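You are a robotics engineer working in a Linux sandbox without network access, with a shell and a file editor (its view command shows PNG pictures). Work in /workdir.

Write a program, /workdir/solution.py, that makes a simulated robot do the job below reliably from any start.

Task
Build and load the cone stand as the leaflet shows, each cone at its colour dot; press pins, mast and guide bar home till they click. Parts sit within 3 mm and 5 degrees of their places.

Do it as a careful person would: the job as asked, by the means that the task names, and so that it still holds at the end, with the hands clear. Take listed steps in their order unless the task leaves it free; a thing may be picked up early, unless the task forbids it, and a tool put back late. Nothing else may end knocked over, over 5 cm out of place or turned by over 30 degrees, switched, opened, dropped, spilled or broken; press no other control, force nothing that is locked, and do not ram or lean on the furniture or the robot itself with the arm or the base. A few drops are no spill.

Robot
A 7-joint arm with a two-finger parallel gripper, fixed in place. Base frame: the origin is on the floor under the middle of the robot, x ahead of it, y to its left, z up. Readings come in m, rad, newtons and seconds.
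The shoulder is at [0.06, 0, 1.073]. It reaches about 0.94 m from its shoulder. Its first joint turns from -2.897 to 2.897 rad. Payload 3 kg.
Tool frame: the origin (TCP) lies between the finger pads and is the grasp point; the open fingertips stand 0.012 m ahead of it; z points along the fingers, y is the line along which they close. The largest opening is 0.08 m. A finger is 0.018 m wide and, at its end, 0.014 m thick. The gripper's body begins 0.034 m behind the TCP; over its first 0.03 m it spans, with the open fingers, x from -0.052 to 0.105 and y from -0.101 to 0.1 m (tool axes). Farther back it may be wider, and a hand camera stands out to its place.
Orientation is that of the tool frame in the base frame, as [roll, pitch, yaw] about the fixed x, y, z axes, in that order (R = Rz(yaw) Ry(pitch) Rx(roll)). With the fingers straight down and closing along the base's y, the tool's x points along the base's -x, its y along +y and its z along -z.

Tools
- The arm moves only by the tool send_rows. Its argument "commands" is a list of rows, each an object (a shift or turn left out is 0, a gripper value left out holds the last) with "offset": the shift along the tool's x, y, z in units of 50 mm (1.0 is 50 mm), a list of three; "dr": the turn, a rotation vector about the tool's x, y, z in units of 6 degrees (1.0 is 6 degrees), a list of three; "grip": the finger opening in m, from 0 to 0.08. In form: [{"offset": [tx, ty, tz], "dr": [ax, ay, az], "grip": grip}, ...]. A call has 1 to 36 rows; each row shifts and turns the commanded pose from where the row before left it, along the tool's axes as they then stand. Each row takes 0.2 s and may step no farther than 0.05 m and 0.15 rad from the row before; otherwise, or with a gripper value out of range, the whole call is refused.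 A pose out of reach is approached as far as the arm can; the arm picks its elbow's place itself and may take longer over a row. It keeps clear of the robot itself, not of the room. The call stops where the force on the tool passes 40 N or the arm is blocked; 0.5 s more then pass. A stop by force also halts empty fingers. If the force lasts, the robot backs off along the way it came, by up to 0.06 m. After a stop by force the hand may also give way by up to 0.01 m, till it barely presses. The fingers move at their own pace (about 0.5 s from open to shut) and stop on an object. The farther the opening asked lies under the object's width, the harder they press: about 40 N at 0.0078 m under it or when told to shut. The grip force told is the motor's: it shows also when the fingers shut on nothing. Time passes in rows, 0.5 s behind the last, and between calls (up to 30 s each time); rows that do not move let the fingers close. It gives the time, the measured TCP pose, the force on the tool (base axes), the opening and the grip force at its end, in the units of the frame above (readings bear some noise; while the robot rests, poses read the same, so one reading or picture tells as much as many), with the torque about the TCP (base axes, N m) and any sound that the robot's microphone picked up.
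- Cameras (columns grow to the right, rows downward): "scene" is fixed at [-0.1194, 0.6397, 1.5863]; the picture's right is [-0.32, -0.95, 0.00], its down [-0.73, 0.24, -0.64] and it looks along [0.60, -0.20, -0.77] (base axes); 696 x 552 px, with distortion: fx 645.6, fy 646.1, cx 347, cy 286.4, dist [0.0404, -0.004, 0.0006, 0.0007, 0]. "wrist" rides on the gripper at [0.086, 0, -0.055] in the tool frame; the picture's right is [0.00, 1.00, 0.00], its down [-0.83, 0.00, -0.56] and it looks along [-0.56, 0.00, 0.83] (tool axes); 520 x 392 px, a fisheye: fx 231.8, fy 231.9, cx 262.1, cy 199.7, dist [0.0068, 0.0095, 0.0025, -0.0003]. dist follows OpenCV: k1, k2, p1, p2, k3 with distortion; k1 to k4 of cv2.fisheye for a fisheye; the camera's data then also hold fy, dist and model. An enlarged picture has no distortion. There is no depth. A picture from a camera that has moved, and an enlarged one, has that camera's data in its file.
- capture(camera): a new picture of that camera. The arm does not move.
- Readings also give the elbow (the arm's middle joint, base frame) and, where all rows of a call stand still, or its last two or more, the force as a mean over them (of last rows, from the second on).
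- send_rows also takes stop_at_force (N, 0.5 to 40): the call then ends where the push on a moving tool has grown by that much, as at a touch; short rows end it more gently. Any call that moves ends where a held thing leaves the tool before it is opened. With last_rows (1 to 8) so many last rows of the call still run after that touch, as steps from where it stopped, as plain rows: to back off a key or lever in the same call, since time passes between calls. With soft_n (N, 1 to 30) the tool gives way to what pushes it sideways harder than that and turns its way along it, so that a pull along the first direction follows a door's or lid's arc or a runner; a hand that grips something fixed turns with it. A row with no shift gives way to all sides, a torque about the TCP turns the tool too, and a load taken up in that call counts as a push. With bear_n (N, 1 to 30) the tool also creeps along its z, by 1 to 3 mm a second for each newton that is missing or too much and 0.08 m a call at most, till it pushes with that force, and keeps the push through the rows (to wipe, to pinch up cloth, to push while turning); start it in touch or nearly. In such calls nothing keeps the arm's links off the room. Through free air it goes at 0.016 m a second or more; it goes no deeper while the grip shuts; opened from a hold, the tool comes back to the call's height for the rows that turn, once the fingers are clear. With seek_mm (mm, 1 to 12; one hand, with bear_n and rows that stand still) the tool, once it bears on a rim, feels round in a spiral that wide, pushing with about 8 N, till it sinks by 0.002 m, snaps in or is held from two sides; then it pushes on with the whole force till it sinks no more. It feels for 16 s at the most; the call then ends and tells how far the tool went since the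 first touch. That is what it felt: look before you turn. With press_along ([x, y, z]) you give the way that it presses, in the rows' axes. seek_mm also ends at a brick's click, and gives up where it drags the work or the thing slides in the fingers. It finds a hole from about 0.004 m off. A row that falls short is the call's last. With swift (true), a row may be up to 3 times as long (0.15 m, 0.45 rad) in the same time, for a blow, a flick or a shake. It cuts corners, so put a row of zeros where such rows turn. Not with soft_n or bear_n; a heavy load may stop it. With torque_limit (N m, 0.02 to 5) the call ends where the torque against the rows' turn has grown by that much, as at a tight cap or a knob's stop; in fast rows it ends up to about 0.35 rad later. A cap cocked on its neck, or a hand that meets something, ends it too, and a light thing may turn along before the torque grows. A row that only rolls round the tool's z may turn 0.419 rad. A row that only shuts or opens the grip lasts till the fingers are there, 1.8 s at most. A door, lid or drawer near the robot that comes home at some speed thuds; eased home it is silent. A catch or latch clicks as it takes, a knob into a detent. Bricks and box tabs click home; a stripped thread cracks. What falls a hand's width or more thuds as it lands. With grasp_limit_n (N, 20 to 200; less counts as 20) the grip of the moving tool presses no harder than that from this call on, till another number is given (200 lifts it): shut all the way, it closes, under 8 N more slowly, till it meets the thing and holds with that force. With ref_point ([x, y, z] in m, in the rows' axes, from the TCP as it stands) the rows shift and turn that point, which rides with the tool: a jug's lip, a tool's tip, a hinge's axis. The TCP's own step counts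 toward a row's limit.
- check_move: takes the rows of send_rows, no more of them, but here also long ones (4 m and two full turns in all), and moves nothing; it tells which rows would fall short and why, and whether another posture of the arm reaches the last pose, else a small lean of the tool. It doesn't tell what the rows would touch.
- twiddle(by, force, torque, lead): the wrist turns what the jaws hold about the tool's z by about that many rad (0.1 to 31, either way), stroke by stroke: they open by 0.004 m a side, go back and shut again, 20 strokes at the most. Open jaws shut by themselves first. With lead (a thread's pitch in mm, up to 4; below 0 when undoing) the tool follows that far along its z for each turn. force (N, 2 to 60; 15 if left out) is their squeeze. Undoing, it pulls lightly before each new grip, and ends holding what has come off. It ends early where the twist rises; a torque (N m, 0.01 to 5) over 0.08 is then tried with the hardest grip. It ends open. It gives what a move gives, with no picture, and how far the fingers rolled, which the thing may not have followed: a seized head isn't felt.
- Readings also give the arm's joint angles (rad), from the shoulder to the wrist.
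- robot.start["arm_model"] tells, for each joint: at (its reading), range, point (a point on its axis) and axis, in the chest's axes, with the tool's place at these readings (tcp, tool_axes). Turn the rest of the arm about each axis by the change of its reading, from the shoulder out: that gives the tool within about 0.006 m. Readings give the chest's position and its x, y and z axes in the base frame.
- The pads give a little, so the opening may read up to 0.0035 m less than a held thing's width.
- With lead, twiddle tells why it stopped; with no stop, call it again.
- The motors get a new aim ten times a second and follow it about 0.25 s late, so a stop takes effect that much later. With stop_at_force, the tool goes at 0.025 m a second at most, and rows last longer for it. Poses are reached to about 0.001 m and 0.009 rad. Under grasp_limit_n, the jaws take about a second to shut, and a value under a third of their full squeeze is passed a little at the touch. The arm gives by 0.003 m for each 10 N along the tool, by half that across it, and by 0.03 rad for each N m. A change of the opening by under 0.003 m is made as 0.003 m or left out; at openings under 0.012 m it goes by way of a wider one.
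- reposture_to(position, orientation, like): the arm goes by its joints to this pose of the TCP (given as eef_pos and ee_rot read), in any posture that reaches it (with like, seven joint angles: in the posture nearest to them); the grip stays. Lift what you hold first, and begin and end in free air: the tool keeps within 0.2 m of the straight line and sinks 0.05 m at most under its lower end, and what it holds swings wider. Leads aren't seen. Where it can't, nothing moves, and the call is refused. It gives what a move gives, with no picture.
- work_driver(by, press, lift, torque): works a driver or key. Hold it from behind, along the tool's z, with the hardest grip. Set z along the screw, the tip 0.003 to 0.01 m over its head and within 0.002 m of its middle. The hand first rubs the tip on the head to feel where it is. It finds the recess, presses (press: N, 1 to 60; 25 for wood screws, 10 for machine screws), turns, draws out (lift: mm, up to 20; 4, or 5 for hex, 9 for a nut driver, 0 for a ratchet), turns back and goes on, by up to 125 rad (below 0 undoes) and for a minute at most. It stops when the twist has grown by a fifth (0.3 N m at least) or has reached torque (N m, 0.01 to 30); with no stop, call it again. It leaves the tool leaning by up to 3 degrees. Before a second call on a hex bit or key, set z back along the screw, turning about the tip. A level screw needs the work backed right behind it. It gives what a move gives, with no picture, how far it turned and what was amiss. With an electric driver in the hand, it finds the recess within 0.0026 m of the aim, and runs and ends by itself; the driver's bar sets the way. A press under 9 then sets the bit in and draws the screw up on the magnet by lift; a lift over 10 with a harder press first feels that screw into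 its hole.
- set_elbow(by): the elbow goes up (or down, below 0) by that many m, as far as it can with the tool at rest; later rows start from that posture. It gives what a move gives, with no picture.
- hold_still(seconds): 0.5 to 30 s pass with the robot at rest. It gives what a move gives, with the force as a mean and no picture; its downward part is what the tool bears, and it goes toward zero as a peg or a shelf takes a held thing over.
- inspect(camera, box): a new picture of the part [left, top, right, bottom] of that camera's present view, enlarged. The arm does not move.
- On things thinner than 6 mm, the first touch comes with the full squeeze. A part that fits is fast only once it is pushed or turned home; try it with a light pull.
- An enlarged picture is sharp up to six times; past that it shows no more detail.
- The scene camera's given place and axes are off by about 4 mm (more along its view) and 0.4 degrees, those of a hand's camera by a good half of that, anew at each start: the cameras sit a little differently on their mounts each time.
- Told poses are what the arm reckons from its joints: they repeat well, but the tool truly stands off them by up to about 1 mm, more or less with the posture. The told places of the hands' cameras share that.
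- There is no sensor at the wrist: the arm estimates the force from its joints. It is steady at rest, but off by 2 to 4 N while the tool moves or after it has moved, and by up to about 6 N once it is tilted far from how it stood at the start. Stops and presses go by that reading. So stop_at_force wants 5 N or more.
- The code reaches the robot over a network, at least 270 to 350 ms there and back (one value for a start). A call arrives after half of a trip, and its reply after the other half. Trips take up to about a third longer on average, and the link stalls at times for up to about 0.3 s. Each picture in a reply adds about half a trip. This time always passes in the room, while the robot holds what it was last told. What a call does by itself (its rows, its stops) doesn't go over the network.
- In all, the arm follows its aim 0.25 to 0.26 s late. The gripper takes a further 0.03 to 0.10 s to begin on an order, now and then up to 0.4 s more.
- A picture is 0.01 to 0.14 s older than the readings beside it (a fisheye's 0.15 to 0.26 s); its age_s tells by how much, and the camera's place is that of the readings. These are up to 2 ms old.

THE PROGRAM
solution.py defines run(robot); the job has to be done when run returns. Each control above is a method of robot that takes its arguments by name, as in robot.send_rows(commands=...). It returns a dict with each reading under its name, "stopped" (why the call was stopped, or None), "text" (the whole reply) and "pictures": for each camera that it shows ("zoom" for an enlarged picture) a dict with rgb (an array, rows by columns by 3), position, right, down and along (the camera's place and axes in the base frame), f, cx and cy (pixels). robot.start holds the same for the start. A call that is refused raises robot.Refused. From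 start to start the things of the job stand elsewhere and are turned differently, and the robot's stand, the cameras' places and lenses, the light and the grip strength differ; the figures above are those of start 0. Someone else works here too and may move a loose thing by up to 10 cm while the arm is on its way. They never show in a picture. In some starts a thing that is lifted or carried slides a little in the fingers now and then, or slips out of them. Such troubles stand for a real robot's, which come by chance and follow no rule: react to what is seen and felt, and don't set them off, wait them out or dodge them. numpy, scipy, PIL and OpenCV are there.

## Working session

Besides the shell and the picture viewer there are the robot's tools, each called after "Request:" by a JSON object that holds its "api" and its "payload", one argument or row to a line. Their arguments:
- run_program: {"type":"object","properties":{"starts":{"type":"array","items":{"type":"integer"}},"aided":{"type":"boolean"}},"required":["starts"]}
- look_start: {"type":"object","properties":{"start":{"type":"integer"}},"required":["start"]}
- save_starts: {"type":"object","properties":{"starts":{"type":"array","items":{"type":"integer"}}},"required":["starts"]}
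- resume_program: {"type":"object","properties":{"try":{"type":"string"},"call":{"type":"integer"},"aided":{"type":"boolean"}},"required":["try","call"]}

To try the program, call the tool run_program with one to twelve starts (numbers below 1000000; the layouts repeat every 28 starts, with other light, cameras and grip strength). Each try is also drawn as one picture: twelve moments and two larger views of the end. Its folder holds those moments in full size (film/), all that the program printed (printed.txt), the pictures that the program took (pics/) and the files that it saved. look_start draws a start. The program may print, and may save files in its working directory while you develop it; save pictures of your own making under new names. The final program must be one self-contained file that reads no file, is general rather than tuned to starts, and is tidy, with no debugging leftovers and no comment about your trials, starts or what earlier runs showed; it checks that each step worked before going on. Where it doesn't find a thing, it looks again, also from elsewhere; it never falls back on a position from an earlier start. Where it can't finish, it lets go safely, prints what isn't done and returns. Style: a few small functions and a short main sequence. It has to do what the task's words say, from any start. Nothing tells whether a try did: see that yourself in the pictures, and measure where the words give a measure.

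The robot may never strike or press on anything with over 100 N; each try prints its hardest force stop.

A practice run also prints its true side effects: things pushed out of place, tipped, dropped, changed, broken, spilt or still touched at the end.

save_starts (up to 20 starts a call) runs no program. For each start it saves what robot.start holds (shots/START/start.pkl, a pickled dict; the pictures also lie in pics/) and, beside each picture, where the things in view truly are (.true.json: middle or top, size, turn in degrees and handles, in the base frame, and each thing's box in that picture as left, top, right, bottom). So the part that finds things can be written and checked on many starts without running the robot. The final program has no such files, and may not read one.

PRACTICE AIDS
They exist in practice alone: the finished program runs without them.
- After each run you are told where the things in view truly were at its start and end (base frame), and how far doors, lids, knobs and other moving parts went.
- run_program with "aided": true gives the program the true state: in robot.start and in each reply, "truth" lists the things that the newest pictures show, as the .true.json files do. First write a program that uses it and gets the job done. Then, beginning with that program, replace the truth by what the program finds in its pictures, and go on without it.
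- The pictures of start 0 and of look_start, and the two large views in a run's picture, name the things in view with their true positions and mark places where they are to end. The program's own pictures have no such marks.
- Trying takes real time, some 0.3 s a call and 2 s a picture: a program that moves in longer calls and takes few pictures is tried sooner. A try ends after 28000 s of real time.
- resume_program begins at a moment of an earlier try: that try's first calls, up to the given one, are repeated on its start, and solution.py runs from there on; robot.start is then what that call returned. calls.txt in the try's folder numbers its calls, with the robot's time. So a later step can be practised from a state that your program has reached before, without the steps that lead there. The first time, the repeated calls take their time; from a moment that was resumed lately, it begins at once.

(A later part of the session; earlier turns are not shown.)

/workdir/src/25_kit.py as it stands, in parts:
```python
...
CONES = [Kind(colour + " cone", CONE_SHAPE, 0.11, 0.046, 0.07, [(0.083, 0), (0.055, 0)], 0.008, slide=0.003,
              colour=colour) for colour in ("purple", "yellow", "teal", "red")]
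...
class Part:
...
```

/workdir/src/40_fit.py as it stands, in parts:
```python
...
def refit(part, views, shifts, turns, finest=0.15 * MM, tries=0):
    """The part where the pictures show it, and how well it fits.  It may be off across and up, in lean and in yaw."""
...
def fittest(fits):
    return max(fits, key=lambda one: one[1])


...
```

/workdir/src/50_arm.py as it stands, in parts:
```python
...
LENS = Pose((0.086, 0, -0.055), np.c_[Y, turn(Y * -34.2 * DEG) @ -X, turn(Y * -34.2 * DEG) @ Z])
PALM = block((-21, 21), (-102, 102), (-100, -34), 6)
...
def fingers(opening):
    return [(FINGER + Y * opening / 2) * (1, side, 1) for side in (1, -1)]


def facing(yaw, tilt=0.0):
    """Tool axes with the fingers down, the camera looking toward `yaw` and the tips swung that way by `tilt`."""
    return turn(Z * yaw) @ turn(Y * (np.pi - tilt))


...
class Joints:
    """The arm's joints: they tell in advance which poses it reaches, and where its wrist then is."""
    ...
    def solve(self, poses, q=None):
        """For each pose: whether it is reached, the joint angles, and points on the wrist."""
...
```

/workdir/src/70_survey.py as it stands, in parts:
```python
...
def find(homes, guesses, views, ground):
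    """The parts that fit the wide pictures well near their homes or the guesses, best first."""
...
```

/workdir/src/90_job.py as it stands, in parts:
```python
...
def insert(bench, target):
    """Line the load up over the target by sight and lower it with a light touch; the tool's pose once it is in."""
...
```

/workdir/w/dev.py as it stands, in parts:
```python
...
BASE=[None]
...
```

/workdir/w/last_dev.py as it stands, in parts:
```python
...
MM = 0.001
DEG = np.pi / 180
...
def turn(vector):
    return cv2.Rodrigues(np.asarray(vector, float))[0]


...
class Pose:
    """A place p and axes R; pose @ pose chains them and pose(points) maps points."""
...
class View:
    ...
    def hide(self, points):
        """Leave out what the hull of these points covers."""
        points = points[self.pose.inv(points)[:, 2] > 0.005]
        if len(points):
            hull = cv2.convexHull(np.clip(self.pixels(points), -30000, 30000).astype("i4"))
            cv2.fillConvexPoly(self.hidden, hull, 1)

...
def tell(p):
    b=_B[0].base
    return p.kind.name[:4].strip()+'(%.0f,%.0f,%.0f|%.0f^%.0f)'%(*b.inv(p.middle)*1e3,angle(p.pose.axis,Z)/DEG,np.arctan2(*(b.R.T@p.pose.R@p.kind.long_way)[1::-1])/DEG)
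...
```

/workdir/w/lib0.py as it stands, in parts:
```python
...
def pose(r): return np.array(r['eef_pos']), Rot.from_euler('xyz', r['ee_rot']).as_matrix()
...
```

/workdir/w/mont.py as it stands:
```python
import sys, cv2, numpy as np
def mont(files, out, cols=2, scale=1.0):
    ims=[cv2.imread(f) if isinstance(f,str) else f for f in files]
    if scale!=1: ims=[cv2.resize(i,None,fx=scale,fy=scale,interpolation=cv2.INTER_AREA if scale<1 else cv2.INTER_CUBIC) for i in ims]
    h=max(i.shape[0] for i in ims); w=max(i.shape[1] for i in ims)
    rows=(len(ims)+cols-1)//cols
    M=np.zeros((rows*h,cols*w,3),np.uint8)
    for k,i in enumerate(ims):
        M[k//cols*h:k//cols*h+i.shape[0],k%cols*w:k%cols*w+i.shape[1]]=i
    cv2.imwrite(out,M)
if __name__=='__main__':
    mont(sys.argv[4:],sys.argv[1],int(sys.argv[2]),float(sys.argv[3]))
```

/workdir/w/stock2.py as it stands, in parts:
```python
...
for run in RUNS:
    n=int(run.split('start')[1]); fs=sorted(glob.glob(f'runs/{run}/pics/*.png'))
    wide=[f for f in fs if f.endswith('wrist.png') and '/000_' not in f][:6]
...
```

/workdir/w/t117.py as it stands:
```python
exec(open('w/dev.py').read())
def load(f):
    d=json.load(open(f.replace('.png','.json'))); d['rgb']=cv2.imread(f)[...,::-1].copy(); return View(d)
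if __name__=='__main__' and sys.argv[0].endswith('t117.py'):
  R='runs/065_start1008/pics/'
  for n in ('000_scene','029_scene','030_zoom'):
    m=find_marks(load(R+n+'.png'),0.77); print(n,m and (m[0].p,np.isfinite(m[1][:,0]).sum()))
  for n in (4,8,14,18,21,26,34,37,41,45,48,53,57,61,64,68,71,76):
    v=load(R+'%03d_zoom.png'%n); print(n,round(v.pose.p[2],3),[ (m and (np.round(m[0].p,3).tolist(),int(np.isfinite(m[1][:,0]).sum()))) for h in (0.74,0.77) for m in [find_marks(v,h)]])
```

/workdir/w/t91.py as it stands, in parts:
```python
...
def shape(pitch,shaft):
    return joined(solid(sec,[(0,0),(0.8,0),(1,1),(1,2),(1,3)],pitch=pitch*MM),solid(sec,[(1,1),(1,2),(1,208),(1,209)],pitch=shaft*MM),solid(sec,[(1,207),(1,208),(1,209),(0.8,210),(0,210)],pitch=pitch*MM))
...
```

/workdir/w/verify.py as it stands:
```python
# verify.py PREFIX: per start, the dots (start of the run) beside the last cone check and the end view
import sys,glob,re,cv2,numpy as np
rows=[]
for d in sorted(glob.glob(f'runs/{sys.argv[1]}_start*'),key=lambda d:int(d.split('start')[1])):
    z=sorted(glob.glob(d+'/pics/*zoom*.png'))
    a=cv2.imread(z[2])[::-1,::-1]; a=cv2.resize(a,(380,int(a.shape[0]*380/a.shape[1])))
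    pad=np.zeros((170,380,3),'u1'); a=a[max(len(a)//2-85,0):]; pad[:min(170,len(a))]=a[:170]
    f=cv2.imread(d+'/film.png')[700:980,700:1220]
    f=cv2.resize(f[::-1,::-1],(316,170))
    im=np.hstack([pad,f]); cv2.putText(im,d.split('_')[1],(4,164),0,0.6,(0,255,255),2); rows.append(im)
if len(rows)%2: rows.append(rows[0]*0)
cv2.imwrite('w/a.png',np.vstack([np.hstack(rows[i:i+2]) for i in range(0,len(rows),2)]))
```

View /workdir/w/a.png

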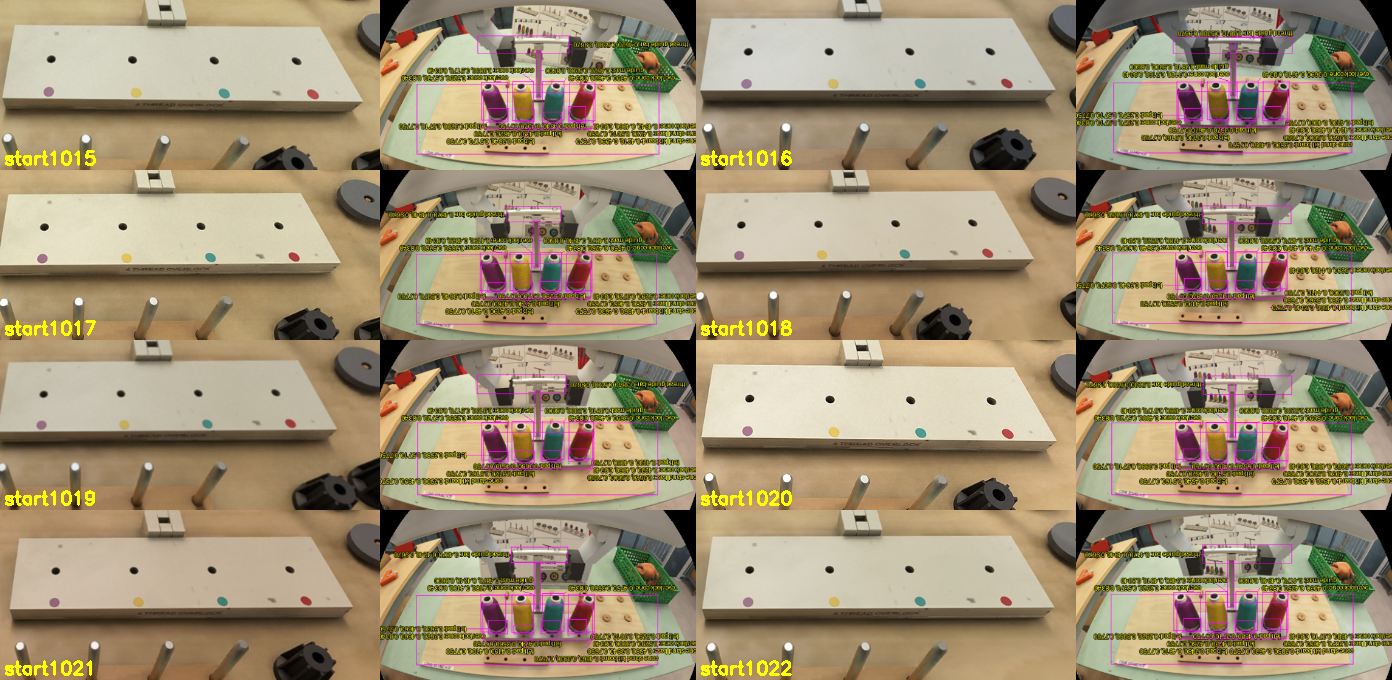

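```bash
cd /workdir && cat > w/why.py <<'E'
# why.py PREFIX: the last close pictures before each search of a tidy run, and the calls that lead to it
import sys,glob,cv2,numpy as np
sys.path.insert(0,'w')
from mont import mont
ims=[]
for d in sorted(glob.glob(f'runs/{sys.argv[1]}_start*')):
    calls=[l.split() for l in open(d+'/calls.txt')]
    shots=[i for i,c in enumerate(calls) if c[3] in('capture','inspect')]
    pics=[f for f in sorted(glob.glob(d+'/pics/*.png'),key=lambda f:int(f.split('/')[-1].split('_')[0])) if '/000_' not in f]
    kinds=''.join(calls[i][3][0] for i in shots); k=12
    while (k:=kinds.find('icccccc',k))>=0:
        print(d[5:],'search at call',shots[k+1]+1,' '.join(c[3][:4] for c in calls[shots[k]-3:shots[k+1]]))
        for j in (k-2,k-1,k,k+3):
            i=cv2.imread(pics[j]); s=250/max(i.shape[:2]); i=cv2.resize(i,None,fx=s,fy=s,interpolation=cv2.INTER_AREA)
            cv2.putText(i,d.split('start')[1]+':'+str(shots[j]+1),(3,16),0,0.6,(0,0,255),2); ims.append(i)
        k+=7
if ims: mont(ims,'w/a.png',8 if len(ims)>12 else 4)
E
python3 w/why.py 066
```

```text
066_start1018 search at call 274 send insp send insp send send send send send
066_start1019 search at call 245 send insp send insp send send send send send
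066_start1020 search at call 191 send insp send insp send send
```

View /workdir/w/a.png

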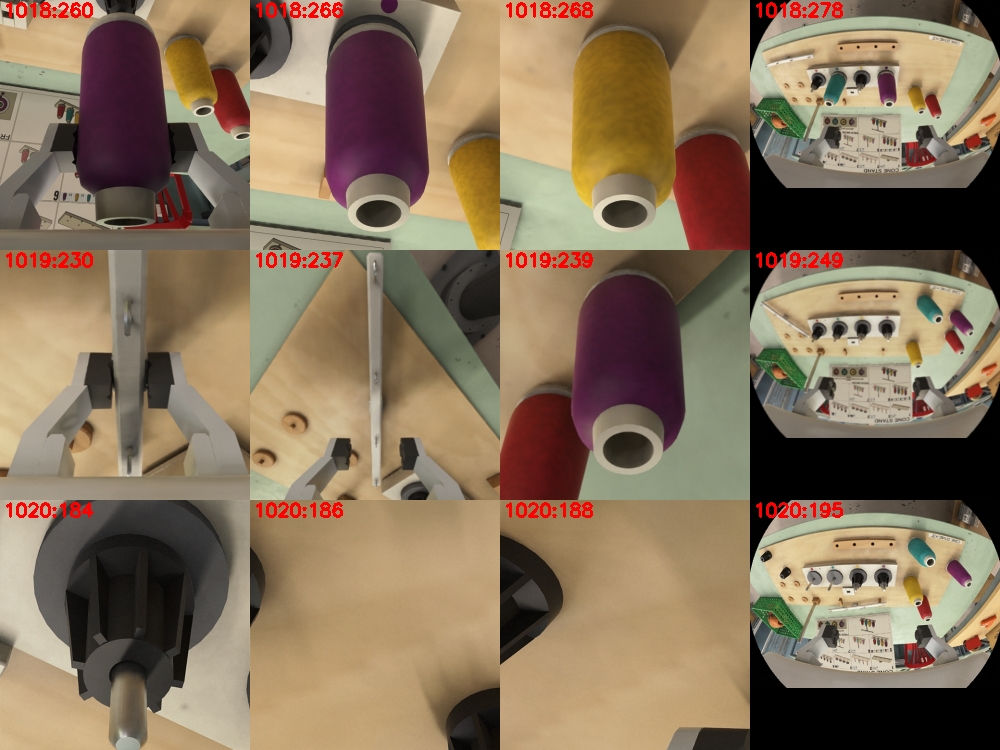

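Request:
{"api": "run_program", "payload": {
  "starts": [1023,1024,1025,1026,1027,1028,1029,1030]
}}

```text
start 1023: the program ran to its end; ended at 701 s after 358 calls; force stops 0; side effects: none; picture: runs/067_start1023/film.png
truly, at the start (base frame, m): felt pad middle [0.703, 0.378, 0.76], turned -45.0 degrees; cone holder middle [0.489, 0.263, 0.769], turned 174.0 degrees; overlock cone middle [0.104, 0.646, 0.804], turned 137.0 degrees; felt pad middle [0.769, 0.313, 0.76], turned -45.0 degrees; cone holder middle [0.554, 0.234, 0.769], turned -30.0 degrees; overlock cone middle [0.319, 0.627, 0.804], turned 15.0 degrees; felt pad middle [0.64, 0.315, 0.76], turned -45.0 degrees; cone holder middle [0.604, 0.262, 0.769], turned -43.0 degrees; overlock cone middle [0.211, 0.605, 0.804], turned 65.0 degrees; felt pad middle [0.705, 0.25, 0.76], turned -45.0 degrees; cone holder middle [0.655, 0.154, 0.769], turned 154.0 degrees; overlock cone middle [0.304, 0.74, 0.804], turned -106.0 degrees; spool pin middle [0.279, 0.477, 0.791], turned -45.0 degrees; spool pin middle [0.315, 0.442, 0.791], turned -45.0 degrees; spool pin middle [0.35, 0.407, 0.791], turned -45.0 degrees; spool pin middle [0.385, 0.371, 0.791], turned -45.0 degrees
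truly, at the end (base frame, m): felt pad middle [0.529, 0.371, 0.775], turned -140.0 degrees; overlock cone middle [0.364, 0.537, 0.834], turned 106.0 degrees; felt pad middle [0.474, 0.426, 0.775], turned 21.0 degrees; overlock cone middle [0.419, 0.482, 0.834], turned 45.0 degrees; felt pad middle [0.419, 0.481, 0.775], turned -8.0 degrees; overlock cone middle [0.475, 0.426, 0.834], turned 29.0 degrees; felt pad middle [0.364, 0.536, 0.775], turned 6.0 degrees; overlock cone middle [0.529, 0.37, 0.834], turned -175.0 degrees; guide mast middle [0.487, 0.495, 0.86], turned 136.0 degrees; thread guide bar middle [0.487, 0.495, 0.967], turned -44.0 degrees; cone stand base middle [0.458, 0.465, 0.765], turned -45.0 degrees; cone stand kit board middle [0.456, 0.463, 0.757], turned -45.0 degrees
The stand is built and loaded.

start 1024: the program ran to its end; ended at 763 s after 393 calls; force stops 0; side effects: none; picture: runs/067_start1024/film.png
truly, at the start (base frame, m): felt pad middle [0.633, 0.378, 0.76], turned -45.0 degrees; cone holder middle [0.375, 0.311, 0.769], turned -45.0 degrees; overlock cone middle [0.067, 0.65, 0.804], turned -10.0 degrees; felt pad middle [0.698, 0.313, 0.76], turned -45.0 degrees; cone holder middle [0.438, 0.269, 0.769], turned -45.0 degrees; overlock cone middle [0.27, 0.73, 0.804], turned 82.0 degrees; felt pad middle [0.569, 0.315, 0.76], turned -45.0 degrees; cone holder middle [0.491, 0.238, 0.769], turned 177.0 degrees; overlock cone middle [0.2, 0.602, 0.804], turned -126.0 degrees; felt pad middle [0.634, 0.25, 0.76], turned -45.0 degrees; cone holder middle [0.555, 0.09, 0.769], turned -50.0 degrees; overlock cone middle [0.155, 0.771, 0.804], turned -85.0 degrees; spool pin middle [0.209, 0.477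, 0.791], turned -45.0 degrees; spool pin middle [0.244, 0.442, 0.791], turned -45.0 degrees; spool pin middle [0.279, 0.407, 0.791], turned -45.0 degrees; spool pin middle [0.315, 0.371, 0.791], turned -45.0 degrees
truly, at the end (base frame, m): felt pad middle [0.459, 0.371, 0.775], turned -166.0 degrees; overlock cone middle [0.293, 0.537, 0.834], turned -45.0 degrees; felt pad middle [0.404, 0.426, 0.775], turned 23.0 degrees; overlock cone middle [0.348, 0.481, 0.834], turned 105.0 degrees; felt pad middle [0.349, 0.481, 0.775], turned -4.0 degrees; overlock cone middle [0.403, 0.426, 0.834], turned -58.0 degrees; felt pad middle [0.293, 0.537, 0.775], turned 15.0 degrees; overlock cone middle [0.459, 0.371, 0.834], turned -173.0 degrees; guide mast middle [0.417, 0.495, 0.86], turned 135.0 degrees; thread guide bar middle [0.417, 0.495, 0.967], turned 135.0 degrees; cone stand base middle [0.387, 0.465, 0.765], turned -45.0 degrees; cone stand kit board middle [0.385, 0.463, 0.757], turned -45.0 degrees
The stand is built and loaded.

start 1025: the program ran to its end; ended at 900 s after 470 calls; force stops 0; side effects: none; picture: runs/067_start1025/film.png
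truly, at the start (base frame, m): felt pad middle [0.703, 0.378, 0.76], turned -45.0 degrees; cone holder middle [0.519, 0.248, 0.769], turned 117.0 degrees; overlock cone middle [0.13, 0.641, 0.804], turned 60.0 degrees; felt pad middle [0.769, 0.313, 0.76], turned -45.0 degrees; cone holder middle [0.587, 0.273, 0.769], turned -67.0 degrees; overlock cone middle [0.394, 0.691, 0.804], turned -144.0 degrees; felt pad middle [0.64, 0.315, 0.76], turned -45.0 degrees; cone holder middle [0.447, 0.318, 0.769], turned 127.0 degrees; overlock cone middle [0.199, 0.559, 0.804], turned -89.0 degrees; felt pad middle [0.705, 0.25, 0.76], turned -45.0 degrees; cone holder middle [0.673, 0.137, 0.769], turned -155.0 degrees; overlock cone middle [0.204, 0.741, 0.804], turned -54.0 degrees; spool pin middle [0.279, 0.477, 0.791], turned -45.0 degrees; spool pin middle [0.315, 0.442, 0.791], turned -45.0 degrees; spool pin middle [0.35, 0.407, 0.791], turned -45.0 degrees; spool pin middle [0.385, 0.371, 0.791], turned -45.0 degrees
truly, at the end (base frame, m): felt pad middle [0.474, 0.426, 0.775], turned -170.0 degrees; overlock cone middle [0.364, 0.537, 0.834], turned 41.0 degrees; felt pad middle [0.529, 0.371, 0.775], turned -46.0 degrees; overlock cone middle [0.42, 0.482, 0.834], turned -112.0 degrees; felt pad middle [0.419, 0.481, 0.775], turned 5.0 degrees; overlock cone middle [0.474, 0.427, 0.834], turned -87.0 degrees; felt pad middle [0.363, 0.537, 0.775], turned 14.0 degrees; overlock cone middle [0.53, 0.371, 0.834], turned -86.0 degrees; guide mast middle [0.487, 0.495, 0.86], turned 135.0 degrees; thread guide bar middle [0.487, 0.495, 0.967], turned -45.0 degrees; cone stand base middle [0.458, 0.465, 0.765], turned -45.0 degrees; cone stand kit board middle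 [0.456, 0.463, 0.757], turned -45.0 degrees
The stand is built and loaded.

start 1026: the program ran to its end; ended at 697 s after 356 calls; force stops 0; side effects: none; picture: runs/067_start1026/film.png
truly, at the start (base frame, m): felt pad middle [0.703, 0.449, 0.76], turned -45.0 degrees; cone holder middle [0.452, 0.405, 0.769], turned 91.0 degrees; overlock cone middle [0.246, 0.724, 0.804], turned -59.0 degrees; felt pad middle [0.769, 0.384, 0.76], turned -45.0 degrees; cone holder middle [0.509, 0.34, 0.769], turned -45.0 degrees; overlock cone middle [0.348, 0.776, 0.804], turned -90.0 degrees; felt pad middle [0.64, 0.385, 0.76], turned -45.0 degrees; cone holder middle [0.619, 0.284, 0.769], turned -93.0 degrees; overlock cone middle [0.189, 0.609, 0.804], turned 87.0 degrees; felt pad middle [0.705, 0.32, 0.76], turned -45.0 degrees; cone holder middle [0.656, 0.197, 0.769], turned -42.0 degrees; overlock cone middle [0.242, 0.851, 0.804], turned 158.0 degrees; spool pin middle [0.279, 0.548, 0.791], turned -45.0 degrees; spool pin middle [0.315, 0.513, 0.791], turned -45.0 degrees; spool pin middle [0.35, 0.477, 0.791], turned -45.0 degrees; spool pin middle [0.385, 0.442, 0.791], turned -45.0 degrees
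truly, at the end (base frame, m): felt pad middle [0.474, 0.497, 0.775], turned 51.0 degrees; overlock cone middle [0.364, 0.607, 0.834], turned -77.0 degrees; felt pad middle [0.53, 0.442, 0.775], turned 13.0 degrees; overlock cone middle [0.419, 0.552, 0.834], turned -66.0 degrees; felt pad middle [0.418, 0.551, 0.775], turned -2.0 degrees; overlock cone middle [0.474, 0.497, 0.834], turned 57.0 degrees; felt pad middle [0.363, 0.607, 0.775], turned 41.0 degrees; overlock cone middle [0.529, 0.442, 0.834], turned 173.0 degrees; guide mast middle [0.487, 0.565, 0.86], turned -45.0 degrees; thread guide bar middle [0.487, 0.565, 0.967], turned -45.0 degrees; cone stand base middle [0.458, 0.536, 0.765], turned -45.0 degrees; cone stand kit board middle [0.456, 0.534, 0.757], turned -45.0 degrees
The stand is built and loaded.

start 1027: the program ran to its end; ended at 744 s after 390 calls; force stops 0; side effects: none; picture: runs/067_start1027/film.png
truly, at the start (base frame, m): felt pad middle [0.739, 0.343, 0.76], turned -45.0 degrees; cone holder middle [0.471, 0.322, 0.769], turned 52.0 degrees; overlock cone middle [0.25, 0.591, 0.804], turned -134.0 degrees; felt pad middle [0.804, 0.278, 0.76], turned -45.0 degrees; cone holder middle [0.544, 0.233, 0.769], turned -45.0 degrees; overlock cone middle [0.352, 0.598, 0.804], turned -154.0 degrees; felt pad middle [0.675, 0.279, 0.76], turned -45.0 degrees; cone holder middle [0.634, 0.178, 0.769], turned -128.0 degrees; overlock cone middle [0.233, 0.466, 0.804], turned 41.0 degrees; felt pad middle [0.74, 0.214, 0.76], turned -45.0 degrees; cone holder middle [0.69, 0.117, 0.769], turned -164.0 degrees; overlock cone middle [0.324, 0.716, 0.804], turned -86.0 degrees; spool pin middle [0.315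, 0.442, 0.791], turned -45.0 degrees; spool pin middle [0.35, 0.407, 0.791], turned -45.0 degrees; spool pin middle [0.385, 0.371, 0.791], turned -45.0 degrees; spool pin middle [0.421, 0.336, 0.791], turned -45.0 degrees
truly, at the end (base frame, m): felt pad middle [0.565, 0.335, 0.775], turned -132.0 degrees; overlock cone middle [0.398, 0.501, 0.834], turned -151.0 degrees; felt pad middle [0.51, 0.39, 0.775], turned 70.0 degrees; overlock cone middle [0.454, 0.446, 0.834], turned -133.0 degrees; felt pad middle [0.455, 0.446, 0.775], turned -3.0 degrees; overlock cone middle [0.509, 0.39, 0.834], turned 14.0 degrees; felt pad middle [0.399, 0.501, 0.775], turned 11.0 degrees; overlock cone middle [0.565, 0.335, 0.834], turned -159.0 degrees; guide mast middle [0.523, 0.459, 0.86], turned -44.0 degrees; thread guide bar middle [0.523, 0.459, 0.967], turned 135.0 degrees; cone stand base middle [0.493, 0.43, 0.765], turned -45.0 degrees; cone stand kit board middle [0.492, 0.428, 0.757], turned -45.0 degrees
The stand is built and loaded.

start 1028: the program ran to its end; ended at 1393 s after 665 calls; force stops 0; side effects: none; picture: runs/067_start1028/film.png
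truly, at the start (base frame, m): felt pad middle [0.633, 0.378, 0.76], turned -45.0 degrees; cone holder middle [0.375, 0.311, 0.769], turned -45.0 degrees; overlock cone middle [0.207, 0.697, 0.804], turned -75.0 degrees; felt pad middle [0.698, 0.313, 0.76], turned -45.0 degrees; cone holder middle [0.415, 0.277, 0.769], turned -110.0 degrees; overlock cone middle [0.286, 0.65, 0.804], turned 135.0 degrees; felt pad middle [0.569, 0.315, 0.76], turned -45.0 degrees; cone holder middle [0.501, 0.223, 0.769], turned 5.0 degrees; overlock cone middle [0.166, 0.561, 0.804], turned 56.0 degrees; felt pad middle [0.634, 0.25, 0.76], turned -45.0 degrees; cone holder middle [0.523, 0.148, 0.769], turned -47.0 degrees; overlock cone middle [0.23, 0.82, 0.804], turned -32.0 degrees; spool pin middle [0.209, 0.477, 0.791], turned -45.0 degrees; spool pin middle [0.244, 0.442, 0.791], turned -45.0 degrees; spool pin middle [0.279, 0.407, 0.791], turned -45.0 degrees; spool pin middle [0.315, 0.371, 0.791], turned -45.0 degrees
truly, at the end (base frame, m): felt pad middle [0.458, 0.37, 0.775], turned 61.0 degrees; overlock cone middle [0.293, 0.537, 0.834], turned -92.0 degrees; felt pad middle [0.403, 0.426, 0.775], turned 15.0 degrees; cone holder middle [0.458, 0.371, 0.799], turned -134.0 degrees; overlock cone middle [0.348, 0.481, 0.834], turned 164.0 degrees; felt pad middle [0.348, 0.481, 0.775], turned -7.0 degrees; overlock cone middle [0.403, 0.426, 0.834], turned -2.0 degrees; felt pad middle [0.293, 0.536, 0.775], turned 72.0 degrees; overlock cone middle [0.26, 0.923, 0.763], turned 115.0 degrees; spool pin middle [0.458, 0.371, 0.798], turned -67.0 degrees; guide mast middle [0.583, 0.428, 0.854], turned -45.0 degrees; thread guide bar middle [0.482, 0.218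, 0.767], turned -46.0 degrees; cone stand base middle [0.387, 0.465, 0.765], turned -45.0 degrees; cone stand kit board middle [0.385, 0.463, 0.757], turned -45.0 degrees
Stopped (red cone: the arm was stopped on its way; it is not in sight and within reach). Not fitted: red cone, mast, guide bar

start 1029: the program ran to its end; ended at 803 s after 399 calls; force stops 1, the hardest at 40 N; side effects: none; picture: runs/067_start1029/film.png
truly, at the start (base frame, m): felt pad middle [0.633, 0.52, 0.76], turned -45.0 degrees; cone holder middle [0.367, 0.496, 0.769], turned -141.0 degrees; overlock cone middle [0.025, 0.773, 0.804], turned 92.0 degrees; felt pad middle [0.698, 0.455, 0.76], turned -45.0 degrees; cone holder middle [0.613, 0.598, 0.769], turned 53.0 degrees; overlock cone middle [0.179, 0.779, 0.804], turned 38.0 degrees; felt pad middle [0.569, 0.456, 0.76], turned -45.0 degrees; cone holder middle [0.534, 0.357, 0.769], turned 4.0 degrees; overlock cone middle [0.165, 0.667, 0.804], turned 42.0 degrees; felt pad middle [0.634, 0.391, 0.76], turned -45.0 degrees; cone holder middle [0.505, 0.239, 0.765], turned -86.0 degrees; overlock cone middle [0.123, 0.839, 0.804], turned -171.0 degrees; spool pin middle [0.208, 0.619, 0.791], turned -45.0 degrees; spool pin middle [0.244, 0.583, 0.791], turned -45.0 degrees; spool pin middle [0.279, 0.548, 0.791], turned -45.0 degrees; spool pin middle [0.315, 0.513, 0.791], turned -45.0 degrees
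truly, at the end (base frame, m): felt pad middle [0.459, 0.512, 0.775], turned -67.0 degrees; overlock cone middle [0.293, 0.678, 0.834], turned 71.0 degrees; felt pad middle [0.403, 0.568, 0.775], turned -60.0 degrees; overlock cone middle [0.347, 0.623, 0.834], turned 40.0 degrees; felt pad middle [0.347, 0.623, 0.775], turned -18.0 degrees; overlock cone middle [0.403, 0.568, 0.834], turned 28.0 degrees; felt pad middle [0.292, 0.678, 0.775], turned 50.0 degrees; overlock cone middle [0.458, 0.513, 0.834], turned -161.0 degrees; guide mast middle [0.416, 0.636, 0.86], turned -45.0 degrees; thread guide bar middle [0.416, 0.636, 0.967], turned 135.0 degrees; cone stand base middle [0.387, 0.606, 0.765], turned -45.0 degrees; cone stand kit board middle [0.385, 0.605, 0.757], turned -45.0 degrees
The stand is built and loaded.

start 1030: the program ran to its end; ended at 660 s after 336 calls; force stops 0; side effects: none; picture: runs/067_start1030/film.png
truly, at the start (base frame, m): felt pad middle [0.704, 0.449, 0.76], turned -45.0 degrees; cone holder middle [0.445, 0.393, 0.769], turned 129.0 degrees; overlock cone middle [0.101, 0.692, 0.804], turned -129.0 degrees; felt pad middle [0.769, 0.384, 0.76], turned -45.0 degrees; cone holder middle [0.616, 0.316, 0.769], turned -166.0 degrees; overlock cone middle [0.332, 0.742, 0.804], turned -45.0 degrees; felt pad middle [0.64, 0.385, 0.76], turned -45.0 degrees; cone holder middle [0.578, 0.356, 0.769], turned -141.0 degrees; overlock cone middle [0.23, 0.633, 0.804], turned 84.0 degrees; felt pad middle [0.705, 0.32, 0.76], turned -45.0 degrees; cone holder middle [0.689, 0.226, 0.769], turned 4.0 degrees; overlock cone middle [0.235, 0.81, 0.804], turned 17.0 degrees; spool pin middle [0.279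, 0.548, 0.791], turned -45.0 degrees; spool pin middle [0.315, 0.513, 0.791], turned -45.0 degrees; spool pin middle [0.35, 0.477, 0.791], turned -45.0 degrees; spool pin middle [0.385, 0.442, 0.791], turned -45.0 degrees
truly, at the end (base frame, m): felt pad middle [0.474, 0.497, 0.775], turned -132.0 degrees; overlock cone middle [0.365, 0.607, 0.834], turned -155.0 degrees; felt pad middle [0.529, 0.442, 0.775], turned 20.0 degrees; overlock cone middle [0.42, 0.552, 0.834], turned -20.0 degrees; felt pad middle [0.419, 0.552, 0.775], turned -4.0 degrees; overlock cone middle [0.474, 0.497, 0.834], turned 77.0 degrees; felt pad middle [0.364, 0.607, 0.775], turned 7.0 degrees; overlock cone middle [0.529, 0.441, 0.834], turned -64.0 degrees; guide mast middle [0.487, 0.565, 0.86], turned -44.0 degrees; thread guide bar middle [0.487, 0.565, 0.967], turned -44.0 degrees; cone stand base middle [0.458, 0.536, 0.765], turned -45.0 degrees; cone stand kit board middle [0.456, 0.534, 0.757], turned -45.0 degrees
The stand is built and loaded.
```

View /workdir/runs/067_start1028/film.png

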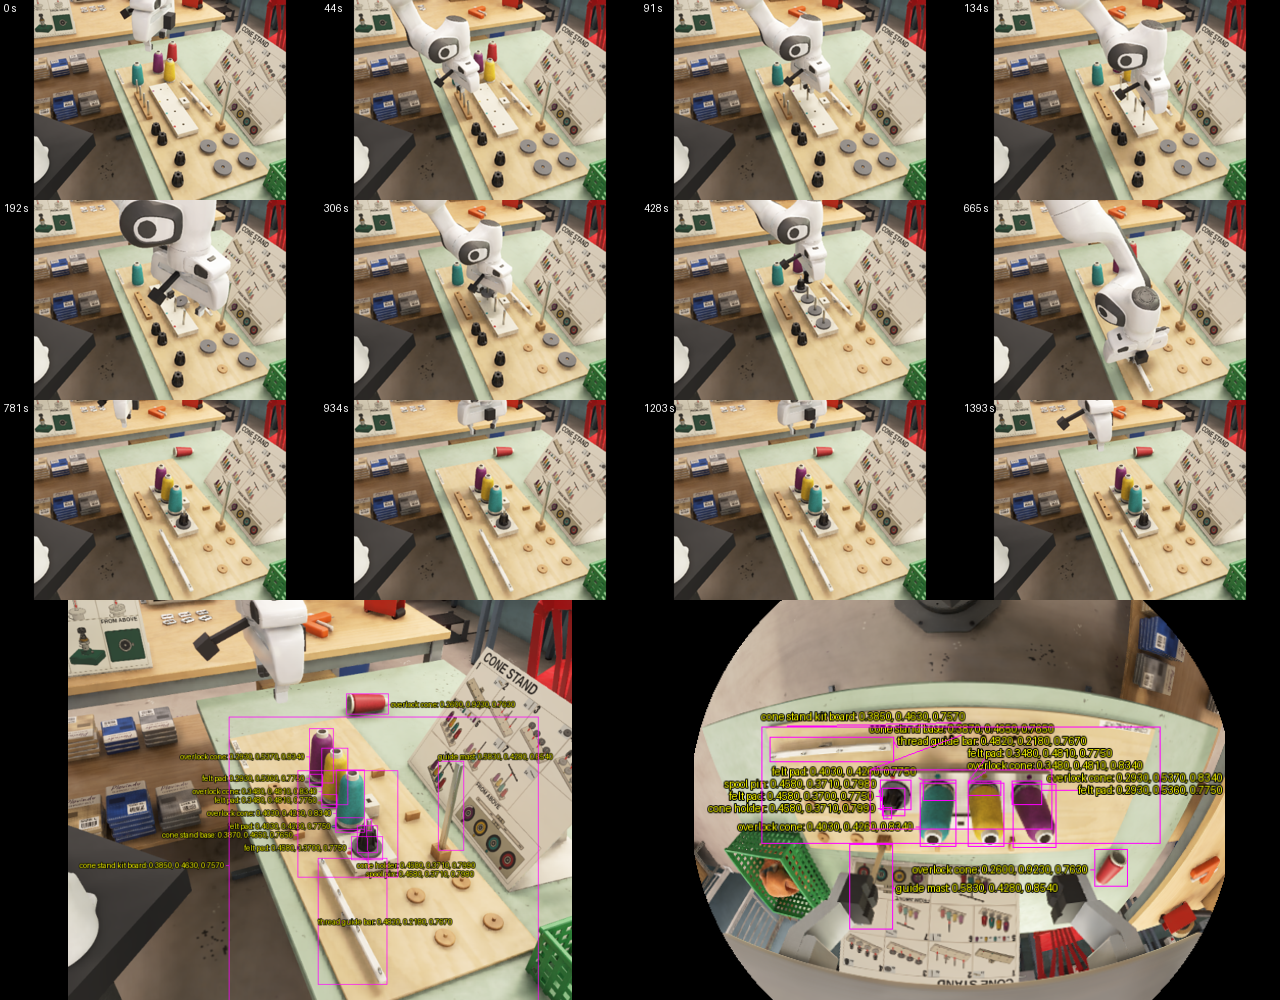

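```bash
cd /workdir && python3 w/why.py 067
```

```text
067_start1024 search at call 160 send insp send insp send send
067_start1025 search at call 251 insp send send insp send send send send send
067_start1025 search at call 399 insp send insp insp send send send send send send
067_start1027 search at call 120 send insp send insp send send send send hold hold hold hold send
067_start1028 search at call 104 send insp send insp send send send send hold hold hold hold send
067_start1028 search at call 276 insp send insp insp send send send send send send
067_start1028 search at call 398 send insp send insp send send send send send
067_start1028 search at call 454 insp insp send insp send send send send send send send send send
067_start1028 search at call 506 insp insp insp insp send
067_start1028 search at call 546 send insp insp insp send
067_start1028 search at call 586 send insp insp insp send
067_start1028 search at call 620 repo send insp insp send
```

View /workdir/w/a.png

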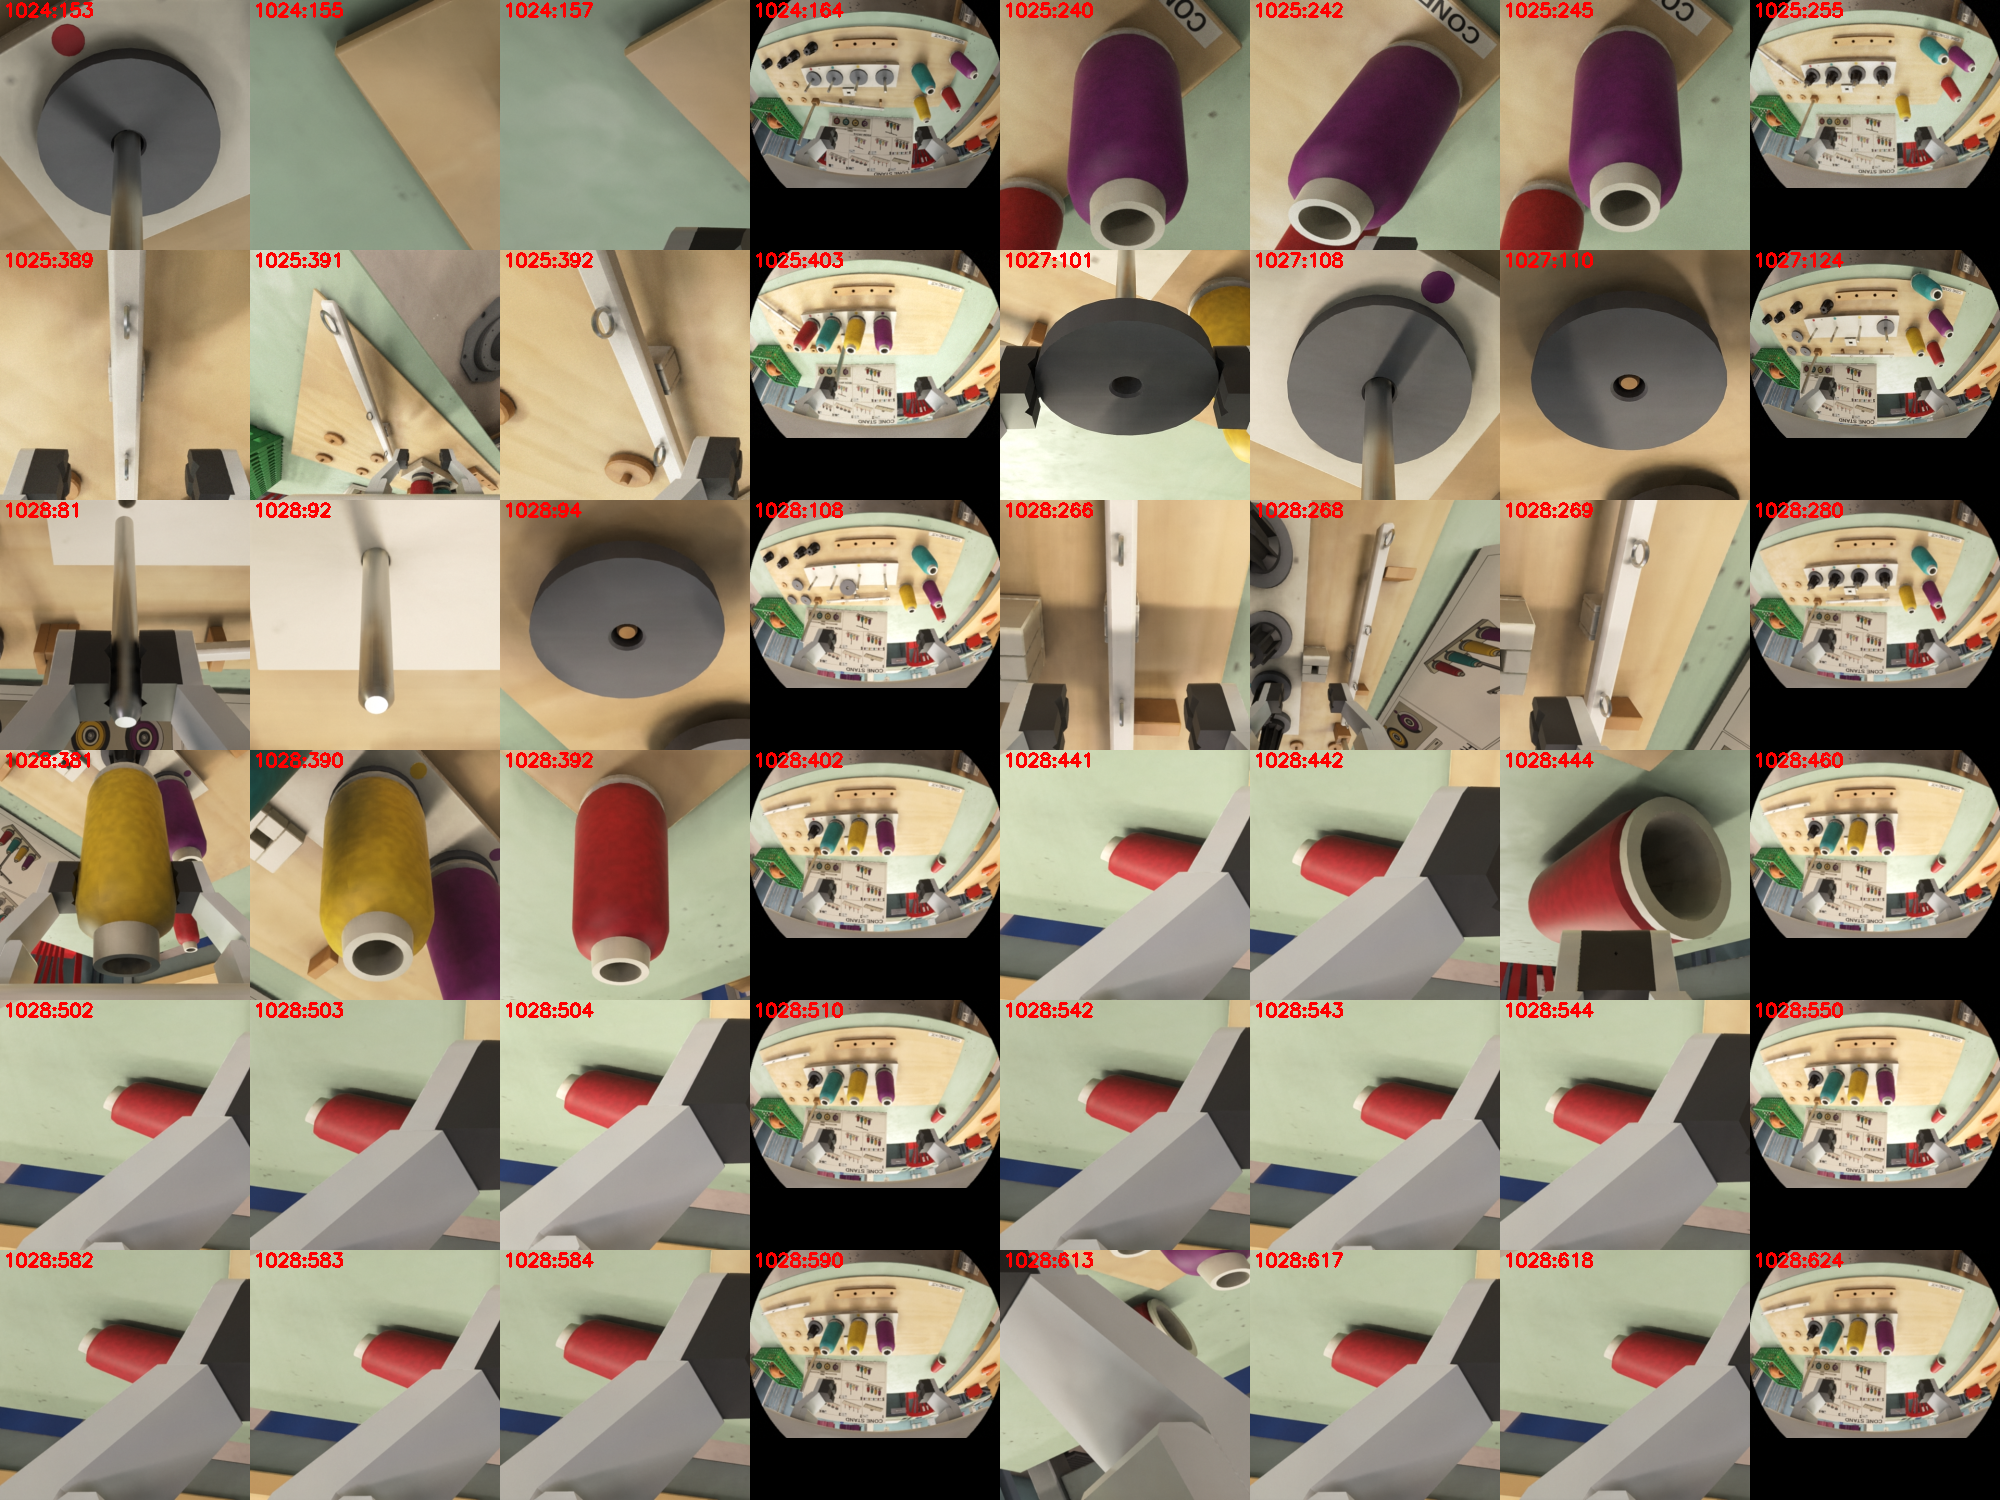

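```bash
cd /workdir && cat > w/t118.py <<'E'
exec(open('w/t117.py').read().split("if __name__")[0])
R='runs/067_start1028/pics/'
pics=sorted(glob.glob(R+'*.png'),key=lambda f:int(f.split('/')[-1].split('_')[0]))[2:]
calls=[l.split() for l in open('runs/067_start1028/calls.txt')]
shots=[i+1 for i,c in enumerate(calls) if c[3] in('capture','inspect')]
P=dict(zip(shots,pics))
base=Pose((0.387-0.0117,0.465-0.0117,0.77),turn(-Z*45*DEG)); BASE[0]=base
red=CONES[3]
for name,lo,hi in (('before push',398,443),('after push',454,505)):
    views=[load(P[k]) for k in P if lo<=k<=hi and 'zoom' in P[k]][::3]
    for v in views:
        for b in [PALM,*fingers(0.08)]: v.hide((v.told@LENS.inv)(b))
    fits=[refit(Part(red,Pose((0.26,0.923,0.763),turn(Z*a*DEG)@turn(Y*94*DEG))@Pose(-Z*0.055)),views,(10,3),(3,10),0.4*MM,4) for a in range(20,130,15)]
    p,q=fittest(fits); print(name,tell(p),p.middle,p.pose.p,p.pose.axis,round(q,2),'foot dist',np.linalg.norm(p.pose.p-(0.06,0,1.073)))
J=Joints(pickle.load(open('shots/0/start.pkl','rb')))
for low in (0.75,0.5):
  J.low[3]=low
  for tilt in (0,30,45,60,70,-45,-60,-70):
    rs=np.arange(0.6,1.05,0.005); b=78*DEG
    ok=J.solve([Pose((0.06+r*np.cos(b),r*np.sin(b),0.77),facing(b+np.pi*(tilt<0)*0.999,tilt*DEG)) for r in rs])[0]
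    print(low,tilt,round(rs[ok].max(),3) if ok.any() else None,end='; ')
  print()
print(pickle.load(open('shots/0/start.pkl','rb'))['arm_model']['range'])
E
python3 w/t118.py
```

```text
before push red(-408,252,1|95^86) [0.2652 0.9201 0.7705] [0.2238 0.8842 0.7754] [ 0.7533  0.6516 -0.0889] 0.39 foot dist 0.9472364610043281
after push red(-411,253,0|95^84) [0.2633 0.9228 0.7703] [0.2206 0.8885 0.775 ] [ 0.7764  0.6245 -0.0853] 0.44 foot dist 0.9507703906659221
0.75 0 0.79; 0.75 30 0.87; 0.75 45 0.885; 0.75 60 0.88; 0.75 70 0.86; 0.75 -45 0.885; 0.75 -60 0.88; 0.75 -70 0.86; 
0.5 0 0.8; 0.5 30 0.875; 0.5 45 0.89; 0.5 60 0.885; 0.5 70 0.86; 0.5 -45 0.89; 0.5 -60 0.885; 0.5 -70 0.86; 
[[-2.86234, 2.86234], [-1.72788, 1.72788], [-2.86234, 2.86234], [0.10472, 3.03687], [-2.86234, 2.86234], [-0.57596, 3.12414], [-3.64774, 2.07694]]
```

```bash
cd /workdir && python3 w/verify.py 067
```

```text
(no output)
```

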